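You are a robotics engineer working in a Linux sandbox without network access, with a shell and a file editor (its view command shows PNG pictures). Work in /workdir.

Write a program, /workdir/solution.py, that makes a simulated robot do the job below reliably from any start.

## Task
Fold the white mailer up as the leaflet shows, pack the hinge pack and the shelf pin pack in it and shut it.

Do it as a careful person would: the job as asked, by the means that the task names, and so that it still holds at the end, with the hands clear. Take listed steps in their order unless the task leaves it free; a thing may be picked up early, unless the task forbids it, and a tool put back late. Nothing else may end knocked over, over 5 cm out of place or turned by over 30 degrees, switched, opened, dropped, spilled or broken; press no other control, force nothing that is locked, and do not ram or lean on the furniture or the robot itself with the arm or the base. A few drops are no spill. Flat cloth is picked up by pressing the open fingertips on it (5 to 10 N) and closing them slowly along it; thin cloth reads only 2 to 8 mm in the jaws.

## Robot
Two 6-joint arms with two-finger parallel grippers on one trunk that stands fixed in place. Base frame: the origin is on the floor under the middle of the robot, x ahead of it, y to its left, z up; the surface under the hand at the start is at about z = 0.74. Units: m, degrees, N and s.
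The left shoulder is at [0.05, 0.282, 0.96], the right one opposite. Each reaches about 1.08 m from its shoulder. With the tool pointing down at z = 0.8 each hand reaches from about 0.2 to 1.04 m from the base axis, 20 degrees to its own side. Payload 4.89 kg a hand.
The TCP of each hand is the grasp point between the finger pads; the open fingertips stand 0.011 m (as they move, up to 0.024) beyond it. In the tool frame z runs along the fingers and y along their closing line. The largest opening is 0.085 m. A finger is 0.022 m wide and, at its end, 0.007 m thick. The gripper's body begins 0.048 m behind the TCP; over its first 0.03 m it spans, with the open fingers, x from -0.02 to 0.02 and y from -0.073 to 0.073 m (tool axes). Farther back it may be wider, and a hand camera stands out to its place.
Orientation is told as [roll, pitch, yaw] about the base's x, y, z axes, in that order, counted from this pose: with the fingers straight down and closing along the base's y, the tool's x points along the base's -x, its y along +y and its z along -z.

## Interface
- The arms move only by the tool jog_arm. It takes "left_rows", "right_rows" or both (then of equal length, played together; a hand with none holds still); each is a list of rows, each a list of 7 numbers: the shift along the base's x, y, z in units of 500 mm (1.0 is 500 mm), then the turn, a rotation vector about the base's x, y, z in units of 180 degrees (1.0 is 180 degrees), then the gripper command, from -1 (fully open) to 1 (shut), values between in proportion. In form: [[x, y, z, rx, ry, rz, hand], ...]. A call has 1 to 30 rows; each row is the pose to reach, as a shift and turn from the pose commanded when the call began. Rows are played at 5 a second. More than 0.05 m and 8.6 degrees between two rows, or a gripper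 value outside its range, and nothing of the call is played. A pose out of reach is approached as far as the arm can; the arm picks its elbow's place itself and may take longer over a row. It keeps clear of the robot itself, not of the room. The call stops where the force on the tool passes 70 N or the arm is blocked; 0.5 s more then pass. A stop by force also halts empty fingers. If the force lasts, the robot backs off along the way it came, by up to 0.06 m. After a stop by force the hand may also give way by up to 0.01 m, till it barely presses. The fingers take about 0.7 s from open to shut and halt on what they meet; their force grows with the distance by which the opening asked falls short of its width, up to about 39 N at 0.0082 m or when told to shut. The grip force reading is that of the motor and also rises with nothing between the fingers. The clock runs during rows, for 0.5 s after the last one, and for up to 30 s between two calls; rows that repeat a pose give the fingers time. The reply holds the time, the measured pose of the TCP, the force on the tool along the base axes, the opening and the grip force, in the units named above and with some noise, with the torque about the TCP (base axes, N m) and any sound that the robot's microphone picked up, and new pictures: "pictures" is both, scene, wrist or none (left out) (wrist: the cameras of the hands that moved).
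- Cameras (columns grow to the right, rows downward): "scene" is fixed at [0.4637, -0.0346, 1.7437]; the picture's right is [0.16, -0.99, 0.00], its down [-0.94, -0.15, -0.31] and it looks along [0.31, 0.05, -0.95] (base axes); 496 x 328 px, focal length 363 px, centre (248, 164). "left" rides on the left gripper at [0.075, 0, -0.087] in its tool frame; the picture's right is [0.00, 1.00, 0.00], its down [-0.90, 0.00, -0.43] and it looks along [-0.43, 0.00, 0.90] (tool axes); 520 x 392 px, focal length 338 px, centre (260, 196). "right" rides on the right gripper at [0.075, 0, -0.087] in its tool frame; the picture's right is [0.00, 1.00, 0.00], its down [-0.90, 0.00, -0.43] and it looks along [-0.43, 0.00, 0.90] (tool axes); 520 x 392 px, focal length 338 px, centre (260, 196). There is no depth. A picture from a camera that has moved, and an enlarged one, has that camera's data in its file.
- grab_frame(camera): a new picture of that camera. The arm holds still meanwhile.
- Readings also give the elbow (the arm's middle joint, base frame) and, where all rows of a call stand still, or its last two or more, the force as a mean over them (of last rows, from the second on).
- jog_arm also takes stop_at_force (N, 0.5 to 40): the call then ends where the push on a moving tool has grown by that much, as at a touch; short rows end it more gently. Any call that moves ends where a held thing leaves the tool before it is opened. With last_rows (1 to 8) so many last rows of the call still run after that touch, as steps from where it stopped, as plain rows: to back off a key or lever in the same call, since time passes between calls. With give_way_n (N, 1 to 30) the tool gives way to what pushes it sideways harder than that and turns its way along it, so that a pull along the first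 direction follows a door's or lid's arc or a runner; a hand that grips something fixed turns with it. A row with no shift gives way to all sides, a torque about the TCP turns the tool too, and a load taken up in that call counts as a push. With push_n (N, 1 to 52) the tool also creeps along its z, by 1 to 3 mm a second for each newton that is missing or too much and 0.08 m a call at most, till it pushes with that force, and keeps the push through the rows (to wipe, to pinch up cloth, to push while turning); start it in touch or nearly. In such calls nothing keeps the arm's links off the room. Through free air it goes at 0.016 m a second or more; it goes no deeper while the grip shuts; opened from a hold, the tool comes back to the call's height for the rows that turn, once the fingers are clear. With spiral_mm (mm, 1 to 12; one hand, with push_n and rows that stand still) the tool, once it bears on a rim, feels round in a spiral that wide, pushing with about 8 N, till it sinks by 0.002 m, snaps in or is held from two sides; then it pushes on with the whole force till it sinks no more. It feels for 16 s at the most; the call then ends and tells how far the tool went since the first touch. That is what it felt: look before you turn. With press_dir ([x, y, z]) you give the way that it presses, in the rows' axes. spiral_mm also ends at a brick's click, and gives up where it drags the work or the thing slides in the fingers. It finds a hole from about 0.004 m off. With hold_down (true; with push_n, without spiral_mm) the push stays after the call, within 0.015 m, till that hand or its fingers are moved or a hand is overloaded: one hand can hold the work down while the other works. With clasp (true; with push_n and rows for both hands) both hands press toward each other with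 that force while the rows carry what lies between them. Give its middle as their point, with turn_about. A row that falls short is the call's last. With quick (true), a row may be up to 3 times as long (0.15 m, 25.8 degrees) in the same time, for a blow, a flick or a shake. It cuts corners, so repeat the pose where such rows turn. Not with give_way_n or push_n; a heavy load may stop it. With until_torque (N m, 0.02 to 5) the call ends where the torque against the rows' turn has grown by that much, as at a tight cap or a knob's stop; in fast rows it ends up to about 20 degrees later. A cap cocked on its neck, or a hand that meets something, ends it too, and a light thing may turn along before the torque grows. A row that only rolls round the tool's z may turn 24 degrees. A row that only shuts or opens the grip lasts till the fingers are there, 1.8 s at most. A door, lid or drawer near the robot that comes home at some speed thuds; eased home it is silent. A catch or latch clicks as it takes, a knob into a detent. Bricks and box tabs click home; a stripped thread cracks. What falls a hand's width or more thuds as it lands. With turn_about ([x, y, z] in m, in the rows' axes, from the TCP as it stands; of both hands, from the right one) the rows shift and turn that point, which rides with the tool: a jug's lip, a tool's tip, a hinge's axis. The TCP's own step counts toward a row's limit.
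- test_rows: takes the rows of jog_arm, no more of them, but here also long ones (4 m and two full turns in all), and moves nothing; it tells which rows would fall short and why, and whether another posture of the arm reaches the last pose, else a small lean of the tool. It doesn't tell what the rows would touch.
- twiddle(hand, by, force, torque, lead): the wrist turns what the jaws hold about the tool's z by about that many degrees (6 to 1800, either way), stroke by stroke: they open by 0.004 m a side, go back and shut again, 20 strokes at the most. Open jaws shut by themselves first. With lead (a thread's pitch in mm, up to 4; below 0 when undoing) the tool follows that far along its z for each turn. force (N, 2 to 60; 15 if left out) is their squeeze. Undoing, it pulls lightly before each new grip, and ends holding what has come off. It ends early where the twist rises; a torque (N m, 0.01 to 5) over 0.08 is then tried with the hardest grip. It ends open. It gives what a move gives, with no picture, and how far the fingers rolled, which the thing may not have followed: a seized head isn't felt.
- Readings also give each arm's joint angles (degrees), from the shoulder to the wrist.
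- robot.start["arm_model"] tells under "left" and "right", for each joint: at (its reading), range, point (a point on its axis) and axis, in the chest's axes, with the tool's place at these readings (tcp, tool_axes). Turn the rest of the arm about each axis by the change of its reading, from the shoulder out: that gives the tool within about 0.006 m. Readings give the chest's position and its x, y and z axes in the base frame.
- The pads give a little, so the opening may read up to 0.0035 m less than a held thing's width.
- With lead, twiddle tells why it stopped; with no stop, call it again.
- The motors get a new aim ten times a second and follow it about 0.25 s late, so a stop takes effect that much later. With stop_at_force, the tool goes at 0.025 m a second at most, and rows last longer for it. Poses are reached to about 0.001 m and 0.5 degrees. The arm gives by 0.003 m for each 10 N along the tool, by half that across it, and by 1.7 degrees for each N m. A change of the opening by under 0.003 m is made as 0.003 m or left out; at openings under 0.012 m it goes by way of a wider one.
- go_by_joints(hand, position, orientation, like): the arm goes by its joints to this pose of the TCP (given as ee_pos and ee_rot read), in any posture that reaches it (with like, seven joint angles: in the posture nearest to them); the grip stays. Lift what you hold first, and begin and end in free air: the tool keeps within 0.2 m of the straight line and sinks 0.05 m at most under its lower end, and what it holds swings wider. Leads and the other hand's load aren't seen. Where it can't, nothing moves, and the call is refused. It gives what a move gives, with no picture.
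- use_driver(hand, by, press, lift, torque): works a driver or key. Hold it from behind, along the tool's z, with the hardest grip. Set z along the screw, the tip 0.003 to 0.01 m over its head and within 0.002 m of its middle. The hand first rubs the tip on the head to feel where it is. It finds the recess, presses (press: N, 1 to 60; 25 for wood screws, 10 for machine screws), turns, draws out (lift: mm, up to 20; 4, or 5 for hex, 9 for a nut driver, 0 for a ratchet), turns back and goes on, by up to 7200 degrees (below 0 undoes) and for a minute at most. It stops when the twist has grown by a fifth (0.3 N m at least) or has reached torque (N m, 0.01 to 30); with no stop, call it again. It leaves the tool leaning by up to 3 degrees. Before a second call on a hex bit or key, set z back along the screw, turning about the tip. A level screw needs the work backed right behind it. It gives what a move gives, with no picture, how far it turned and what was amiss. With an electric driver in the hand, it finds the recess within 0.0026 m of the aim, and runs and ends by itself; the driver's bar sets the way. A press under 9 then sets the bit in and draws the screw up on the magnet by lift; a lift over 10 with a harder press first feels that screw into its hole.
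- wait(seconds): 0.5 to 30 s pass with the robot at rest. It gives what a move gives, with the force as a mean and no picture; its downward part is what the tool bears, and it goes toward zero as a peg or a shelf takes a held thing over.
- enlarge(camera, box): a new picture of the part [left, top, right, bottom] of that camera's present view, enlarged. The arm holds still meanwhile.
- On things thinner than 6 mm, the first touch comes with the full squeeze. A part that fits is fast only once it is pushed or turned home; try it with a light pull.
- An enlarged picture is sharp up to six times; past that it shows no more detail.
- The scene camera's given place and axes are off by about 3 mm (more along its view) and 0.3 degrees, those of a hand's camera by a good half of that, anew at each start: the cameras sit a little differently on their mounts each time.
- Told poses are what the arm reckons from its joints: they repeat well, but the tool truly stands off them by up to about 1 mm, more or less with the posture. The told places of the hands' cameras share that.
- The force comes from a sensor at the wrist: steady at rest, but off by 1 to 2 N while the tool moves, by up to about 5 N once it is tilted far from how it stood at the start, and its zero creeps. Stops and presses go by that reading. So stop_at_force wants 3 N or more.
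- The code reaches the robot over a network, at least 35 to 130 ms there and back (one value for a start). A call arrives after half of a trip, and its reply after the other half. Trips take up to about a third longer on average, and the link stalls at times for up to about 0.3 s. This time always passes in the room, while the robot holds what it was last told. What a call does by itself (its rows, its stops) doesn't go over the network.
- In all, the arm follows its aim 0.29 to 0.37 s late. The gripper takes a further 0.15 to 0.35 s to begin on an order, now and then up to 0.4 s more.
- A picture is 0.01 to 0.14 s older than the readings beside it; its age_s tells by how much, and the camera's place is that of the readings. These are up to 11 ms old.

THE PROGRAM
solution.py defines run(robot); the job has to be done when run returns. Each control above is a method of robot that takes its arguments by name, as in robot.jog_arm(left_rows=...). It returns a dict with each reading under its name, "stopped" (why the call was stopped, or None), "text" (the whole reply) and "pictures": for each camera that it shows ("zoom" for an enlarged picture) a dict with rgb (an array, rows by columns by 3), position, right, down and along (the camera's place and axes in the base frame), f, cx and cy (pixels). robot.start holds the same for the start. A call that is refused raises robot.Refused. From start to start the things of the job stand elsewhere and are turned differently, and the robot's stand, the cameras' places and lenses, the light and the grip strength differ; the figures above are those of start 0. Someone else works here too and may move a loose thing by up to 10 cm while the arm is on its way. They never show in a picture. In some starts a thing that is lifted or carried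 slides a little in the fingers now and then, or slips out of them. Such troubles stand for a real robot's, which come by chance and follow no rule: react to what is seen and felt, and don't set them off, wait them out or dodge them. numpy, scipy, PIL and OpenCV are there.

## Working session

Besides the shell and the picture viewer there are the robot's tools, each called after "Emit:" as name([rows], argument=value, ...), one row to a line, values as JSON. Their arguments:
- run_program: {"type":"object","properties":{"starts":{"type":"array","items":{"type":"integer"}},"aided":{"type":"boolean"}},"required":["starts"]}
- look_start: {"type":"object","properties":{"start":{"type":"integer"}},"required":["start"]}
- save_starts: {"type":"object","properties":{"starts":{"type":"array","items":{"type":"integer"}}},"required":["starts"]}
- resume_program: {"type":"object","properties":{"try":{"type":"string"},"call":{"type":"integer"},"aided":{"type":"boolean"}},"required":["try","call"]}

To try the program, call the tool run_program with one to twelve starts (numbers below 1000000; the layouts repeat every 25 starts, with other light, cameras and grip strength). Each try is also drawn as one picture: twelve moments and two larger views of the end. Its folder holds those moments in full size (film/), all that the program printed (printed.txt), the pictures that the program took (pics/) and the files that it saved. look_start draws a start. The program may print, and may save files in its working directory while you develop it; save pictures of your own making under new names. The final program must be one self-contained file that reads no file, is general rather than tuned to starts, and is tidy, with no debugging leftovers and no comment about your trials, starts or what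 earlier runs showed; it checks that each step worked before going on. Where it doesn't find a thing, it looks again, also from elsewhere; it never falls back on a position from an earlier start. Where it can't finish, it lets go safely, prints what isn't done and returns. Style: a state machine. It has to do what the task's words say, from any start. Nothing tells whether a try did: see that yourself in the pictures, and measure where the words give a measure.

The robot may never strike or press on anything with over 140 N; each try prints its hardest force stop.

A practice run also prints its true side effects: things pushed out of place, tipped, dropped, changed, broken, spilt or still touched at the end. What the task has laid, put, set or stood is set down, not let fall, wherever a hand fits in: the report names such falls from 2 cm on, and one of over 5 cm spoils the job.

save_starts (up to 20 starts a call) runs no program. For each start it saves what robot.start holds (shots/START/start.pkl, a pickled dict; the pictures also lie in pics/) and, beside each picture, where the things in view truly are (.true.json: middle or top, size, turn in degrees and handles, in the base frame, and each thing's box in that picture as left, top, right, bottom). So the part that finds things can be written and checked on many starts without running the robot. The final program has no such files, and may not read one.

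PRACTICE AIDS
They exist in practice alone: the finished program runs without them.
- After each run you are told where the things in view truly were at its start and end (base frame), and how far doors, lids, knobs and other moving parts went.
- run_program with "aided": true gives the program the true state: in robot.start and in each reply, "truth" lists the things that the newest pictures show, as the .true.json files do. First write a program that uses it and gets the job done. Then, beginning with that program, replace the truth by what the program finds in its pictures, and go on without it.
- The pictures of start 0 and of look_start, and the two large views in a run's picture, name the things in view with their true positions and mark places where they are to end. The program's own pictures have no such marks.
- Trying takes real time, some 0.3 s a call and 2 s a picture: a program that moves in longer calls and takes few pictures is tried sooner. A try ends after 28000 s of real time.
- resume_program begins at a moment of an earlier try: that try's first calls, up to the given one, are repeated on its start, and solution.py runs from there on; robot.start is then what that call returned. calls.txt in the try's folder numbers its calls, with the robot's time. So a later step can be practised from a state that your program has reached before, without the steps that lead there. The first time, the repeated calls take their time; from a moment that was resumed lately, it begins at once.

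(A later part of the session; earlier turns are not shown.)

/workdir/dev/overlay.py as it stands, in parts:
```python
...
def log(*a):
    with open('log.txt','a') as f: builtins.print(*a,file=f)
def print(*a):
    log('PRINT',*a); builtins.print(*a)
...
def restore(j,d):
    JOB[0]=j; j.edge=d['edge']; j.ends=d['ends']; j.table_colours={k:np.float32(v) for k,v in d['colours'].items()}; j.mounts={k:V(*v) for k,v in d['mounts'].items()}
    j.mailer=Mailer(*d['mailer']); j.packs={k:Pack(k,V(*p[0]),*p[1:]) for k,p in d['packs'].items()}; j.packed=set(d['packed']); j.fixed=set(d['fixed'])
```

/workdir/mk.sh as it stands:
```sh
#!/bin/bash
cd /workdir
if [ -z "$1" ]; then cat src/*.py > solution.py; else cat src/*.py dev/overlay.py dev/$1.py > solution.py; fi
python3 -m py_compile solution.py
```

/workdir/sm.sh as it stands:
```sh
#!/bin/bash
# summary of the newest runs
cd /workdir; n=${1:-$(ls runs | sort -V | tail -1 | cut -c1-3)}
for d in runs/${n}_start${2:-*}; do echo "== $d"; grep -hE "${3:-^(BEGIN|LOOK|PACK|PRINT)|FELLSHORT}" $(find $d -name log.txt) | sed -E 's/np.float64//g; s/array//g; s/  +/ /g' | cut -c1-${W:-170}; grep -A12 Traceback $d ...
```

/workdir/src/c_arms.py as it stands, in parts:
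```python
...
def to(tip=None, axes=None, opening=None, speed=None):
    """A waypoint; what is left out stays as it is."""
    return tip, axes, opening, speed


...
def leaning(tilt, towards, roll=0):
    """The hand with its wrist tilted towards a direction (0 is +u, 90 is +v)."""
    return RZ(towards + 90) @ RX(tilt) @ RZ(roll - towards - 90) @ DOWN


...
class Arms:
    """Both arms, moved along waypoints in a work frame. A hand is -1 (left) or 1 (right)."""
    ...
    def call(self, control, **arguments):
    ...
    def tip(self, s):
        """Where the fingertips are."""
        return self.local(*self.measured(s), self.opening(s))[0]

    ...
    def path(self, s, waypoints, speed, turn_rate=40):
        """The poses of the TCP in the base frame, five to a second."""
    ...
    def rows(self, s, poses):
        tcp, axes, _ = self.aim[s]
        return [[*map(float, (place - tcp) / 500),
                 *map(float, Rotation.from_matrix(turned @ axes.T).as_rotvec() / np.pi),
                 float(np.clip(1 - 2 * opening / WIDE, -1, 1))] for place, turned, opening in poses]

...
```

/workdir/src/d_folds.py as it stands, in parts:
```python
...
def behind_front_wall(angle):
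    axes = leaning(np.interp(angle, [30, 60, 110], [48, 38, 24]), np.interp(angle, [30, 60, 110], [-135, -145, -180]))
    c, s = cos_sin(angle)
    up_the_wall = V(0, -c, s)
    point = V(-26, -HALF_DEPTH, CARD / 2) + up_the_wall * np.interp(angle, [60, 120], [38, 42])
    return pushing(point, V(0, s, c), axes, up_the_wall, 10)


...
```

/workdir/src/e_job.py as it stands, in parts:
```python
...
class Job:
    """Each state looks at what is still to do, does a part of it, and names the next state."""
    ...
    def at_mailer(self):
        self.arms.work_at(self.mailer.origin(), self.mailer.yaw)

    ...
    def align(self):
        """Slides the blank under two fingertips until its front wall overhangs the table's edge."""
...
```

View /workdir/pics/m.png

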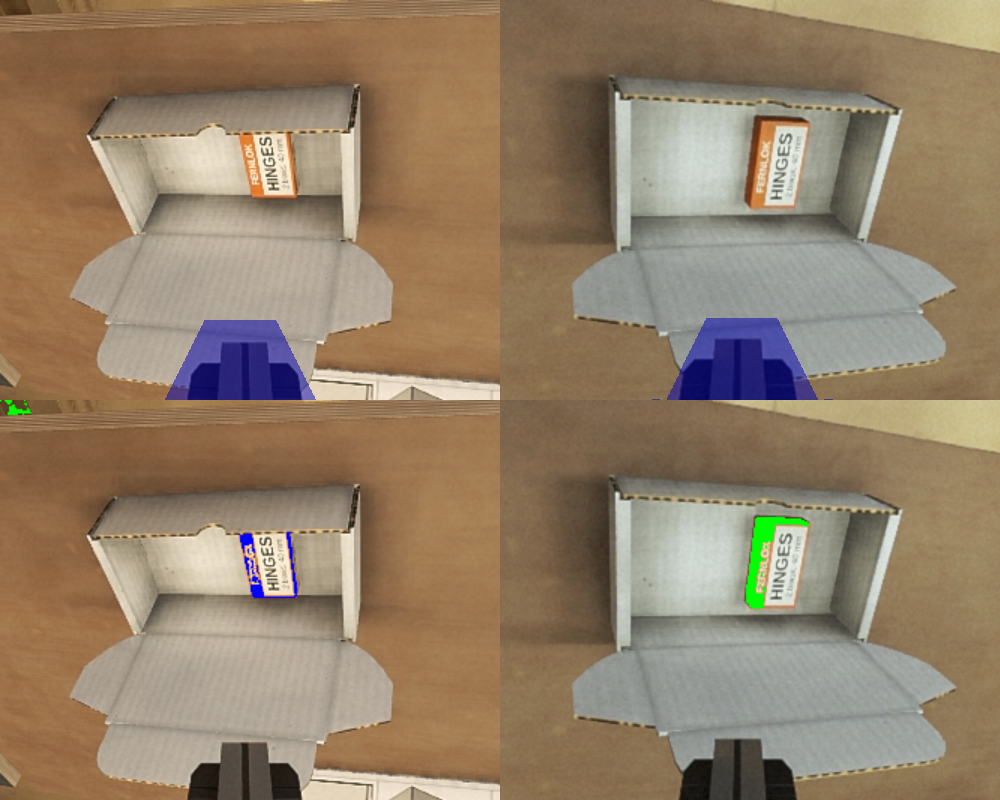

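```bash
cd /workdir && cat > dev/x1.py <<'EOF'
def run(robot):
    job=Job(robot); restore(job,STATE); arms=job.arms
    c=Arms.call
    def loud(self,control,**k):
        r=c(self,control,**k)
        if control=='jog_arm' and r['stopped']: log(r['text']); log(k)
        return r
    Arms.call=loud
    job.views=[1]
    try: job.align()
    except Failed as e: print(e)
EOF
(echo "STATE=$(cat runs/043_start21/state040.txt)"; cat dev/x1.py) > dev/x.py; ./mk.sh x; sed -n 36,43p runs/043_start21/calls.txt; grep -A1 -B4 "call 40$" runs/043_start21/log.txt | cut -c1-150
```

```text
36 44.1 s jog_arm
37 44.2 s grab_frame
38 46.7 s jog_arm
39 46.8 s grab_frame
40 47.0 s grab_frame
41 49.9 s jog_arm
42 51.4 s jog_arm
43 52.7 s jog_arm
[36 44s set_down:1133<move_aside:1142] r:-0.7,-21.4,92.2 F -0.6,-0.2,-0.4 w44.8 |  @-433,124,1 y134
PACK shelf 9 (array([2.8, 0.9]), 0.1, 18.0) ([0.608, -0.385, 0.749], 0.0, 0)
[38 47s raise_hands:980<look_at_mailer:1018] l:-92.0,40.6,319.5 F 0.6,0.2,-0.8 w0.0 r:92.2,40.8,320.1 F -0.7,-0.1,-0.5 w0.0 |  @-48,166,1 y134
LOOK [10, 11] 0.94/453 err [ 1.4 -0.1 -0.4] guess [ 5.2 -3.7 -0.3] 
BEGIN sliding the blank to the edge call 40
[41 50s align:1224<work:1396] l:-93.5,18.6,9.9 F -0.5,0.7,-0.3 w0.0 r:86.2,19.5,10.6 F -0.2,-0.3,-0.1 w0.0 |  @-31,31,1 y134
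```

Emit:
resume_program(try="043_start21", call=40, aided=true)

```text
start 21: the program ran to its end; ended at 54 s after 4 calls; force stops 0; side effects: none; picture: runs/044_start21/film.png
truly, at the start (base frame, m): white mailer middle [0.736, 0.048, 0.741], turned 134.0 degrees; hinge pack middle [0.749, 0.268, 0.749], turned -119.0 degrees; white mailer inside top [0.733, 0.045, 0.743], turned 134.0 degrees; shelf pin pack middle [0.658, -0.264, 0.749], turned 22.0 degrees; white mailer tuck flap middle [0.572, -0.109, 0.741], turned to -0.0 degrees (shut 90.0, open 0.0); white mailer right inner wall middle [0.609, 0.181, 0.741], turned to 0.0 degrees (shut 90.0, open 0.0); white mailer right wall top middle [0.629, 0.16, 0.741], turned to -0.0 degrees (shut 90.0, open 0.0); white mailer right outer wall middle [0.649, 0.138, 0.741], turned to -0.0 degrees (shut 90.0, open 0.0); white mailer right front ear middle [0.71, 0.186, 0.741], turned to -0.0 degrees (shut 90.0, open 0.0); white mailer lid middle [0.625, -0.059, 0.741], turned to -0.0 degrees (shut 90.0, open 0.0); white mailer left lid wing middle [0.698, -0.136, 0.741], turned to 0.0 degrees (shut 90.0, open 0.0); white mailer right back ear middle [0.599, 0.08, 0.741], turned to 0.0 degrees (shut 90.0, open 0.0); white mailer right lid wing middle [0.551, 0.017, 0.741], turned to 0.0 degrees (shut 90.0, open 0.0); white mailer back wall middle [0.68, -0.006, 0.741], turned to -0.0 degrees (shut 90.0, open 0.0); white mailer left back ear middle [0.762, -0.09, 0.741], turned to 0.0 degrees (shut 90.0, open 0.0); white mailer front wall middle [0.792, 0.102, 0.741], turned to 0.0 degrees (shut 90.0, open 0.0)
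truly, at the end (base frame, m): white mailer middle [0.671, 0.035, 0.742], turned 134.0 degrees; hinge pack middle [0.611, 0.385, 0.749], turned -180.0 degrees; white mailer inside top [0.668, 0.032, 0.743], turned 134.0 degrees; white mailer right outer wall middle [0.584, 0.125, 0.742], turned to 0.3 degrees (shut 90.0, open 0.0); white mailer left lid wing middle [0.632, -0.149, 0.742], turned to 1.0 degrees (shut 90.0, open 0.0); white mailer left back ear middle [0.696, -0.103, 0.742], turned to 1.3 degrees (shut 90.0, open 0.0); white mailer right front ear middle [0.645, 0.172, 0.742], turned to 0.0 degrees (shut 90.0, open 0.0); white mailer lid middle [0.559, -0.072, 0.742], turned to 0.0 degrees (shut 90.0, open 0.0); white mailer back wall middle [0.614, -0.019, 0.742], turned to -0.0 degrees (shut 90.0, open 0.0); white mailer right wall top middle [0.563, 0.147, 0.742], turned to -0.0 degrees (shut 90.0, open 0.0); white mailer front wall middle [0.727, 0.089, 0.742], turned to 0.6 degrees (shut 90.0, open 0.0); white mailer right back ear middle [0.534, 0.066, 0.742], turned to 0.9 degrees (shut 90.0, open 0.0); white mailer right inner wall middle [0.543, 0.167, 0.742], turned to -0.0 degrees (shut 90.0, open 0.0); white mailer tuck flap middle [0.507, -0.122, 0.742], turned to 0.1 degrees (shut 90.0, open 0.0); white mailer left outer wall middle [0.757, -0.055, 0.742], turned to 0.1 degrees (shut 90.0, open 0.0); white mailer left wall top middle [0.778, -0.077, 0.742], turned to -0.1 degrees (shut 90.0, open 0.0)
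truly, parts that move: white mailer tuck flap turns from 90 (shut) to 0 (open) degrees: -0 at the start, -0 to 0.1 on the way, 0.1 at the end; white mailer right inner wall turns from 90 (shut) to 0 (open) degrees: 0 at the start, 0 to 0 on the way, -0 at the end; white mailer right wall top turns from 90 (shut) to 0 (open) degrees: -0 at the start, -0 to -0 on the way, -0 at the end; white mailer right outer wall turns from 90 (shut) to 0 (open) degrees: -0 at the start, -0 to 0.3 on the way, 0.3 at the end; white mailer right front ear turns from 90 (shut) to 0 (open) degrees: -0 at the start, -0 to -0 on the way, 0 at the end; white mailer lid turns from 90 (shut) to 0 (open) degrees: -0 at the start, -0 to -0 on the way, 0 at the end; white mailer left lid wing turns from 90 (shut) to 0 (open) degrees: 0 at the start, 0 to 1 on the way, 1 at the end; white mailer right back ear turns from 90 (shut) to 0 (open) degrees: 0 at the start, 0 to 0.9 on the way, 0.9 at the end
```

```bash
cd /workdir && grep -rhoE "passed its limit[^;(]*" runs/*/printed.txt runs/*/log.txt 2>/dev/null | sort | uniq -c; grep -lE "passed its limit" runs/*/printed.txt runs/*/log.txt; grep -h "align:12" runs/04[23]*/log.txt | grep -E "align:12(28|3.)" | awk '{print $4,$5,$6,$8,$9,$10}' | head -40; grep -c "BEGIN sliding" runs/04[23]*/log.txt
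```

```text
      1 passed its limit 
      1 passed its limit a
      9 passed its limit at 70 N 
runs/043_start21/printed.txt
runs/043_start37/printed.txt
runs/010_start13/log.txt
runs/011_start13/log.txt
runs/015_start13/log.txt
runs/020_start5/log.txt
runs/043_start21/log.txt
runs/043_start37/log.txt
l:-154.3,-28.2,5.6 F -0.5,0.6,4.3 r:27.2,-28.7,5.8 F 5.1,-0.3,5.0
l:-155.0,-28.7,23.0 F -0.5,-0.1,-0.2 r:25.5,-29.3,23.1 F 0.9,-0.6,-0.4
l:-153.2,-31.5,5.6 F 1.1,0.7,4.1 r:27.6,-31.0,5.5 F 2.7,0.2,4.1
l:-153.7,-31.4,23.0 F -0.2,0.3,-0.6 r:27.3,-31.5,23.4 F 0.1,-0.2,-0.7
l:-43.0,72.2,5.8 F -2.8,-0.3,3.8 r:49.1,-81.7,5.6 F 2.9,1.1,4.8
l:-42.8,71.9,23.8 F -0.2,0.2,-0.6 r:47.6,-82.9,23.0 F 0.1,-0.0,-1.2
l:-42.0,102.5,5.9 F -3.8,-1.9,6.5 r:48.9,-52.4,5.6 F 3.2,1.1,4.5
l:-41.0,103.0,22.7 F -0.4,0.4,-1.0 r:48.5,-53.6,22.1 F 0.1,-0.0,-1.4
l:-43.3,92.8,5.6 F -3.6,-1.3,5.1 r:49.0,-63.1,5.6 F 3.4,0.4,5.6
l:-42.8,92.4,22.9 F -0.4,0.6,-0.9 r:47.6,-63.5,22.6 F 0.8,-0.4,-1.6
l:-54.5,88.0,5.7 F -3.0,-1.6,4.6 r:37.0,-66.7,5.5 F 3.8,1.7,4.1
l:-54.2,87.9,24.4 F -0.3,0.7,-0.9 r:36.2,-68.6,22.8 F 0.1,-0.5,-1.8
l:-76.1,65.5,5.3 F -2.8,-2.6,5.0 r:60.0,-53.2,5.3 F 2.6,2.1,5.3
l:-76.1,65.9,24.1 F -0.8,0.1,-1.0 r:59.1,-54.1,22.1 F 0.4,-0.2,-1.3
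l:-96.2,27.7,5.9 F -0.5,-3.3,5.8 r:82.1,12.5,5.3 F 0.4,0.3,4.1
l:-96.1,28.4,22.8 F -0.8,0.3,-0.9 r:82.2,12.1,22.7 F -0.0,-0.3,-0.2
l:-90.8,-12.2,5.6 F -1.8,3.4,6.9 r:90.3,-4.5,5.2 F 0.0,2.4,5.1
l:-90.0,-14.2,21.6 F -0.4,0.4,-0.8 r:90.5,-5.3,22.0 F 0.9,-0.2,-1.1
l:-96.0,31.0,5.5 F -2.9,-1.4,4.6 r:153.4,2.1,5.1 F 1.9,-1.0,6.0
l:-95.6,31.3,23.6 F -0.3,-0.1,-0.8 r:152.8,1.0,21.7 F -0.0,-0.8,-0.9
l:-88.3,-8.5,7.0 F -1.8,1.5,-1.1 r:93.2,-8.8,6.3 F 0.2,-0.9,-0.2
l:-35.2,-146.7,5.8 F -2.4,3.5,3.2 r:55.1,8.0,4.9 F 0.4,-3.0,6.1
l:-35.6,-147.5,22.8 F -0.9,1.4,-1.1 r:54.5,8.5,22.1 F -0.4,0.1,-1.0
l:-27.8,-144.8,5.6 F -3.7,3.5,4.3 r:63.5,10.2,4.8 F 0.5,-2.2,6.8
l:-27.3,-145.8,24.1 F -1.1,0.9,-1.0 r:63.5,10.1,21.4 F -0.1,-0.7,-1.0
l:-30.1,-130.8,5.8 F -3.7,3.2,3.9 r:60.5,24.2,5.0 F 0.8,-2.5,5.8
l:-29.9,-131.9,23.2 F -0.7,0.8,-1.0 r:60.2,24.8,21.8 F -0.3,-0.2,-1.1
l:-28.6,-116.6,5.7 F -3.6,3.4,3.8 r:62.8,37.7,4.9 F 1.1,-2.7,5.3
l:-27.8,-117.4,22.7 F -1.7,1.6,-0.9 r:63.4,38.0,23.1 F -0.1,-0.7,-0.7
l:-59.7,-73.5,5.8 F -3.0,3.2,3.8 r:86.3,31.6,5.2 F 1.1,-1.5,3.1
l:-59.2,-74.9,23.4 F -1.2,0.8,-1.2 r:86.3,31.8,24.5 F -0.6,-0.3,-0.9
l:-85.5,40.7,6.9 F 0.2,-0.5,0.1 r:62.5,-3.6,6.3 F 0.6,-2.1,1.8
l:-103.0,-118.3,4.7 F -0.7,1.1,3.4 r:-13.2,37.1,4.9 F 3.0,-1.7,6.8
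l:-102.3,-119.1,23.2 F -0.5,-0.3,-0.6 r:-13.1,37.2,22.2 F 1.1,-1.4,-0.6
l:-45.1,-117.9,5.6 F -2.3,1.9,4.9 r:45.6,37.0,4.9 F 1.8,-2.4,6.2
l:-44.3,-119.0,22.4 F 0.0,0.0,-0.2 r:45.7,37.0,22.2 F 1.3,-0.8,-0.7
l:-15.6,-95.8,5.6 F -2.0,2.1,4.6 r:76.4,60.3,5.3 F 2.3,-2.4,4.0
l:-14.9,-96.6,23.5 F -0.5,0.1,0.1 r:75.9,59.6,24.2 F 0.6,-0.9,-0.8
l:-28.7,-108.9,5.7 F -2.8,1.4,4.3 r:63.2,46.3,5.1 F 4.2,-2.9,6.6
l:-28.4,-109.4,23.3 F -0.2,-0.1,0.1 r:61.6,46.2,23.8 F 1.2,-0.7,-0.2
runs/042_start30/log.txt:5
runs/042_start32/log.txt:2
runs/042_start37/log.txt:7
runs/043_start19/log.txt:10
runs/043_start21/log.txt:6
runs/043_start37/log.txt:8
runs/043_start4/log.txt:6
runs/043_start7/log.txt:3
runs/043_start9/log.txt:7
```

```bash
cd /workdir && grep -h -B1 "passed its limit" runs/0{10,11,15,20}*/log.txt | cut -c1-260; grep -h "force stops" runs/0{10,11,15,20}*/*.txt | head; W=200 ./sm.sh 043 19 | grep -A1 sliding | grep LOOK | cut -c1-100; grep -h "align:1228" runs/043_start19/log.txt | cut -d'|' -f2
```

```text
[8] hold l:-60.3,20.0,3.1 F -2.2,-7.1,26.0 r:59.7,-125.4,-11.3 F 0.4,0.4,0.2 |  @0,0,1 y-85
STOP 10 stopped in row 1 (right hand): the force on the tool passed its limit at 70 N (the readings are from after the stop); the commanded pose is now the measured one
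--
[31]    moved l:0.2,21.5,-0.2 F 0.2,9.9,23.0 w88.0 | lbe=0 low=1 rbe=1 rfe=0 row=0 @1,19,1 y-81
STOP 32 stopped in row 3 (left hand): the force on the tool passed its limit at 70 N (the readings are from after the stop); the commanded pose is now the measured one
--
[5] hold l:30.2,30.1,3.1 F -5.9,-11.0,40.9 r:29.8,-121.4,2.6 F -0.4,0.5,0.0 |  @0,0,1 y-81
STOP 6 stopped in row 4 (left hand): the force on the tool passed its limit at 70 N (the readings are from after the stop); the commanded pose is now the measured one
--
((-60, -30), (60, 150)) N15 v100 Fz 14,15: turn 10 shift [-2. -6.] t 1.5 Fz 14,15; turn -9 shift [6. 4.] t 1.5 Fz 16,14;
STOP 58 stopped in row 10 (left hand): the force on the tool passed its limit at 70 N (the readings are from after the stop); the commanded pose is now the measured one
STOP 59 stopped in row 5 (right hand): the force on the tool passed its limit at 70 N (the readings are from after the stop); the commanded pose is now the measured one
LOOK [11, 12] 0.95/429 err [ 1.5 -0.2 -0.1] guess [ 8.8 -23.6 -0.1] 
LOOK [13, 14] 0.87/394 err [ 2.5 -0.4 0.3] guess [ 9.5 -24.9 -1.1] 
LOOK [15, 16] 0.96/334 err [ 1.1 -0.4 -0. ] guess [13.3 -7.2 -8.7] 
LOOK [17, 18] 0.97/327 err [ 1.3 -0.4 -0.2] guess [ -5.7 -2.2 -22. ] 
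LOOK [19, 20] 0.95/405 err [ 1.5 -0.4 0.1] guess [ -9.9 16.2 -27.2] 
LOOK [21, 22] 0.96/386 err [ 0.9 0.6 -0.4] guess [ -1.4 18.6 -17.9] 
LOOK [23, 24] 0.92/379 err [ 1.7 -0.5 0.5] guess [15.9 8. -4. ] 
LOOK [25, 26] 0.90/401 err [ 1.4 -0.2 0.5] guess [-5.1 -2. 3. ] 
LOOK [27, 28] 0.89/400 err [ 2.4 -0.6 -0. ] guess [ 3.9 2. -1. ] 
LOOK [33, 34] 0.98/470 err [-0.2 0.2 -0. ] guess [-1. 3.2 1. ] 
 lbe=1 @-66,16,1 y87
 lbe=1 lwt=1 @-66,13,1 y88
 lbe=1 llw=1 lwt=0 @32,10,1 y43
 lbe=1 lwt=0 rlw=1 @45,15,1 y11
 lbe=1 lfe=0 rbe=1 rlw=1 tf=0 @51,-11,1 y-16
 lbe=1 lfe=0 llw=1 rbe=1 rlw=1 tf=0 @28,-34,2 y-52
 lbe=1 llw=1 rbe=1 tf=0 @2,-57,1 y-86
 lbe=1 llw=1 rbe=1 rlw=1 @-7,-26,1 y-93
 lbe=1 lfe=0 llw=1 rbe=1 rlw=1 @2,-54,1 y-89
 lbe=-1 lfe=0 llw=1 lwt=0 rbe=-1 rlw=0 @24,13,1 y-91
```

```bash
cd /workdir && grep -B4 -A3 "FELLSHORT" runs/043_start7/log.txt | head -9 | cut -c1-200; grep -A16 "BEGIN raising the front" runs/043_start21/log.txt | tail -17 | cut -c1-170; cat > dev/x1.py <<'EOF'
def run(robot):
    job=Job(robot); restore(job,STATE); arms=job.arms; job.at_mailer()
    for du in (0,30,60):
      for tilt,az in ((48,-135),(42,-135),(55,-135),(48,-120),(48,-150),(40,-115)):
        axes=leaning(tilt,az); tip=behind_front_wall(0)[0]+(du,0,-4)
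        w=[to((-45+du,-138,70),axes,0),to((tip[0]-8,-138,tip[2])),to(tip)]
        r=arms.call('test_rows',left_rows=arms.rows(-1,arms.path(-1,w,5000,5000)))
        builtins.print(du,tilt,az,r['text'][:230 if (du,tilt,az)==(0,48,-135) else 110].replace('\n',' '))
EOF
ls runs/043_start7/state*; (echo "STATE=$(cat runs/043_start7/state081.txt)"; cat dev/x1.py) > dev/x.py; ./mk.sh x
```

```text
BEGIN raising the front wall call 81
[82 129s fold_front_wall:748<front_wall:1272] l:-44.7,-138.8,69.9 F -0.1,0.3,0.4 w0.0 r:38.8,14.5,58.3 F 1.3,-2.1,0.6 w0.0 | bw=79 fw=1 lid=1 rbe=-1 tf=-1 @-0,0,1 y-88
[83 130s hold_down:689<fold_front_wall:749] r:29.1,20.2,7.4 F 1.5,-1.7,0.7 w0.0 | bw=75 fw=1 lbe=-1 lid=1 rbe=-1 tf=-1 @-0,0,1 y-88
[84 132s hold_down:690<fold_front_wall:749] r:29.1,20.0,3.4 F 3.0,-7.1,22.3 w0.0 | bw=75 fw=1 lbe=-1 lid=1 rbe=-1 @-0,0,1 y-88
[85 133s fold_front_wall:750<front_wall:1272] l:-35.4,-138.9,-12.0 F -0.4,0.4,0.7 w0.0 r:29.0,20.1,3.4 F 2.9,-7.3,22.7 w0.0 | bw=75 fw=1 lbe=-1 lid=1 rbe=-1 @-0,0,1 y-88 FELLSHORT
PRINT In "front_wall", a hand did not get to its place.
[86 136s let_go:1387<work:1400] l:-72.4,-175.5,34.8 F -0.1,0.3,-0.1 w20.0 r:28.9,20.2,3.4 F 3.7,-7.0,22.4 w0.0 | bw=75 fw=1 lbe=-1 lid=1 rbe=-1 @-0,0,1 y-88
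[87 138s let_go:1387<work:1400] r:62.2,19.8,56.2 F 1.4,-2.0,0.4 w19.5 | bw=74 fw=1 lid=1 rbe=-1 tf=-1 @-0,0,1 y-88
--
BEGIN raising the front wall call 118
[119 208s fold_front_wall:748<front_wall:1272] l:-44.7,-138.2,69.9 F -2.5,1.8,0.1 w0.0 r:40.2,15.2,51.0 F -0.9,-0.6,-0.2 w0.0 | bw=74 fw=1 llw=1 lid=1 rbe=-1 rfe=1 rlw=1 
[120 210s hold_down:689<fold_front_wall:749] r:30.3,19.7,3.4 F 1.3,-2.7,8.7 w0.0 | bw=74 fw=1 lbe=-1 lid=1 rbe=-1 rfe=1 rlw=1 @0,-0,1 y-88
[121 211s hold_down:690<fold_front_wall:749] r:30.3,19.8,2.7 F 1.9,-6.3,23.5 w0.0 | bw=74 fw=1 lbe=-1 lid=1 rbe=-1 rfe=1 rlw=1 @0,-0,1 y-88
[122 213s fold_front_wall:750<front_wall:1272] l:-26.9,-91.1,-26.8 F -5.2,-4.0,-0.7 w0.0 r:30.2,22.0,2.8 F 1.8,-0.2,20.6 w0.0 | bw=73 fw=4 lid=1 rbe=-1 rfe=1 rlw=1 @-1,3,
[123 217s fold_front_wall:751<front_wall:1272] l:-25.2,-26.0,36.6 F -0.2,-7.0,0.9 w0.0 r:30.2,22.2,2.8 F 0.5,0.7,20.8 w0.0 | bw=73 fw=136 lbe=-1 lfe=-2 lid=1 rbe=-1 rfe=-
[124 224s fold_front_wall:752<front_wall:1272] r:30.1,22.4,2.8 F 1.2,0.5,21.3 w0.0 | bw=73 fw=136 lbe=-1 lfe=-3 lid=1 rbe=-1 rfe=-3 rlw=1 @-1,3,1 y-90
[125 226s fold_front_wall:754<front_wall:1272] l:-25.9,-82.3,67.8 F -2.0,2.1,-0.9 w0.0 r:30.1,22.3,2.8 F 1.7,0.2,21.1 w0.0 | bw=73 fw=80 lbe=-1 lfe=-1 lid=1 rbe=-1 rfe=-1
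[126 227s lift_off:695<fold_front_wall:755] r:40.1,19.5,12.5 F -0.5,0.0,-1.2 w0.0 | bw=73 fw=80 lfe=-1 lid=1 rbe=-1 rfe=-1 rlw=1 tf=-1 @1,2,1 y-90
[127 230s raise_hands:980<look_at_mailer:1018] l:-93.3,-136.0,287.1 F -1.5,1.7,-0.4 w0.0 r:90.5,-33.5,285.6 F -0.8,-0.5,-1.2 w0.0 | bw=73 fw=80 lfe=-1 llw=1 lid=1 rbe=-1 
LOOK [32, 33] 0.92/486 err [1.2 0.3 0.1] guess [-1.9  1.2  1.6] fw=76/80 
BEGIN folding the right ears in call 129
[130 234s take_front_wall:761<hold_front_wall:1278] l:-44.6,-61.6,69.7 F -0.6,0.0,-0.9 w32.5 r:169.7,-19.5,150.2 F -0.6,-0.1,-1.0 w0.0 | bw=73 fw=80 lbe=-1 lfe=-1 llw=1 l
[131 238s take_front_wall:763<hold_front_wall:1278] l:-29.7,-50.9,25.9 F -0.5,0.7,-0.2 w2.9 | bw=72 fw=90 lbe=-1 lfe=-1 llw=1 lid=1 rfe=-1 rlw=1 @0,1,2 y-90
[132 239s take_front_wall:764<hold_front_wall:1278] l:-30.3,-15.3,25.6 F 1.4,-0.2,2.5 w2.9 | bw=71 fw=90 lbe=-1 lfe=-1 llw=1 rfe=-1 rlw=1 @-1,37,2 y-90
[133 242s fold_ear:786<ears:1290] r:124.9,74.5,11.9 F -0.6,0.7,-1.7 w0.0 | bw=71 fw=90 lbe=-1 lfe=-1 rbe=4 rfe=-1 rlw=1 @-1,2,1 y-90
[134 245s fold_ear:787<ears:1290] r:64.7,36.7,22.8 F -1.3,-0.8,-1.1 w0.0 | bw=71 fw=90 lfe=-1 rbe=157 rfe=-1 rlw=1 @-2,2,2 y-89
runs/043_start7/state000.txt
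runs/043_start7/state005.txt
runs/043_start7/state008.txt
runs/043_start7/state024.txt
runs/043_start7/state043.txt
runs/043_start7/state050.txt
runs/043_start7/state057.txt
runs/043_start7/state067.txt
runs/043_start7/state081.txt
runs/043_start7/state090.txt
runs/043_start7/state099.txt
runs/043_start7/state108.txt
runs/043_start7/state117.txt
```

Emit:
resume_program(try="043_start7", call=82, aided=true)

```text
start 7: the program ran to its end; ended at 130 s after 18 calls; force stops 0; side effects: none; picture: runs/045_start7/film.png
truly, at the start (base frame, m): white mailer middle [0.591, 0.133, 0.741], turned -89.0 degrees; hinge pack middle [0.771, 0.345, 0.749], turned 156.0 degrees; white mailer inside top [0.595, 0.134, 0.743], turned -89.0 degrees; shelf pin pack middle [0.861, -0.042, 0.749], turned 48.0 degrees; white mailer left inner wall middle [0.588, 0.317, 0.741], turned to 0.0 degrees (shut 90.0, open 0.0); white mailer left wall top middle [0.589, 0.288, 0.741], turned to 0.0 degrees (shut 90.0, open 0.0); white mailer left outer wall middle [0.589, 0.258, 0.741], turned to -0.0 degrees (shut 90.0, open 0.0); white mailer left front ear middle [0.513, 0.25, 0.741], turned to -0.0 degrees (shut 90.0, open 0.0); white mailer left back ear middle [0.666, 0.252, 0.741], turned to 0.0 degrees (shut 90.0, open 0.0); white mailer left lid wing middle [0.745, 0.242, 0.741], turned to 0.0 degrees (shut 90.0, open 0.0); white mailer right inner wall middle [0.594, -0.05, 0.741], turned to 0.0 degrees (shut 90.0, open 0.0); white mailer right wall top middle [0.593, -0.021, 0.741], turned to 0.0 degrees (shut 90.0, open 0.0); white mailer right outer wall middle [0.593, 0.008, 0.741], turned to -0.0 degrees (shut 90.0, open 0.0); white mailer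 front wall middle [0.513, 0.132, 0.741], turned to -0.0 degrees (shut 90.0, open 0.0); white mailer right front ear middle [0.516, 0.015, 0.741], turned to -0.0 degrees (shut 90.0, open 0.0); white mailer back wall middle [0.669, 0.135, 0.741], turned to -0.0 degrees (shut 90.0, open 0.0)
truly, at the end (base frame, m): white mailer middle [0.564, 0.018, 0.741], turned -88.0 degrees; hinge pack middle [0.729, 0.386, 0.749], turned 180.0 degrees; white mailer inside top [0.568, 0.018, 0.743], turned -88.0 degrees; shelf pin pack middle [0.608, -0.385, 0.749], turned 0.0 degrees; white mailer lid middle [0.634, 0.021, 0.843], turned to 1.4 degrees (shut 90.0, open 0.0); white mailer right lid wing middle [0.639, -0.085, 0.843], turned to 0.0 degrees (shut 90.0, open 0.0); white mailer back wall middle [0.621, 0.02, 0.768], turned to 78.8 degrees (shut 90.0, open 0.0); white mailer right back ear middle [0.626, -0.097, 0.766], turned to -1.0 degrees (shut 90.0, open 0.0); white mailer right outer wall middle [0.569, -0.107, 0.742], turned to 0.0 degrees (shut 90.0, open 0.0); white mailer front wall middle [0.486, 0.015, 0.742], turned to 0.9 degrees (shut 90.0, open 0.0); white mailer tuck flap middle [0.647, 0.022, 0.914], turned to -0.7 degrees (shut 90.0, open 0.0); white mailer left front ear middle [0.483, 0.132, 0.742], turned to 0.1 degrees (shut 90.0, open 0.0); white mailer right front ear middle [0.492, -0.102, 0.742], turned to 0.1 degrees (shut 90.0, open 0.0); white mailer right inner wall middle [0.572, -0.166, 0.742], turned to 0.0 degrees (shut 90.0, open 0.0); white mailer left lid wing middle [0.63, 0.127, 0.843], turned to 0.2 degrees (shut 90.0, open 0.0); white mailer left back ear middle [0.616, 0.138, 0.766], turned to -1.0 degrees (shut 90.0, open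 0.0)
truly, parts that move: white mailer left inner wall turns from 90 (shut) to 0 (open) degrees: 0 at the start, 0 to 0 on the way, -0 at the end; white mailer left wall top turns from 90 (shut) to 0 (open) degrees: 0 at the start, 0 to 0.7 on the way, 0.7 at the end; white mailer left outer wall turns from 90 (shut) to 0 (open) degrees: -0 at the start, -0.1 to 0.1 on the way, 0 at the end; white mailer left front ear turns from 90 (shut) to 0 (open) degrees: -0 at the start, -0 to 0.1 on the way, 0.1 at the end; white mailer left back ear turns from 90 (shut) to 0 (open) degrees: 0 at the start, -6.3 to 0.6 on the way, -1 at the end; white mailer left lid wing turns from 90 (shut) to 0 (open) degrees: 0 at the start, 0 to 0.2 on the way, 0.2 at the end; white mailer right inner wall turns from 90 (shut) to 0 (open) degrees: 0 at the start, 0 to 0 on the way, 0 at the end; white mailer right wall top turns from 90 (shut) to 0 (open) degrees: 0 at the start, 0 to 0 on the way, 0 at the end
0 48 -135 left hand would fall short: row 2 (row 2: the arm would meet the robot's body; short by 0.014 m and 0.0 degrees; another posture of the arm reaches the last pose)
0 42 -135 every row is in reach
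0 55 -135 left hand would fall short: row 2, 3 (row 2: the arm would meet the robot's body; short by 0.054 m and 0.0 deg
0 48 -120 left hand would fall short: row 2 (row 2: the arm would meet the robot's body; short by 0.036 m and 0.0 degree
0 48 -150 every row is in reach
0 40 -115 every row is in reach
30 48 -135 every row is in reach
30 42 -135 every row is in reach
30 55 -135 left hand would fall short: row 2 (row 2: the arm would meet the robot's body; short by 0.051 m and 0.0 degree
30 48 -120 left hand would fall short: row 2 (row 2: the arm would meet the robot's body; short by 0.033 m and 0.0 degree
30 48 -150 every row is in reach
30 40 -115 every row is in reach
60 48 -135 every row is in reach
60 42 -135 every row is in reach
60 55 -135 left hand would fall short: row 2 (row 2: the arm would meet the robot's body; short by 0.044 m and 0.0 degree
60 48 -120 left hand would fall short: row 2 (row 2: the arm would meet the robot's body; short by 0.032 m and 0.0 degree
60 48 -150 every row is in reach
60 40 -115 every row is in reach
```

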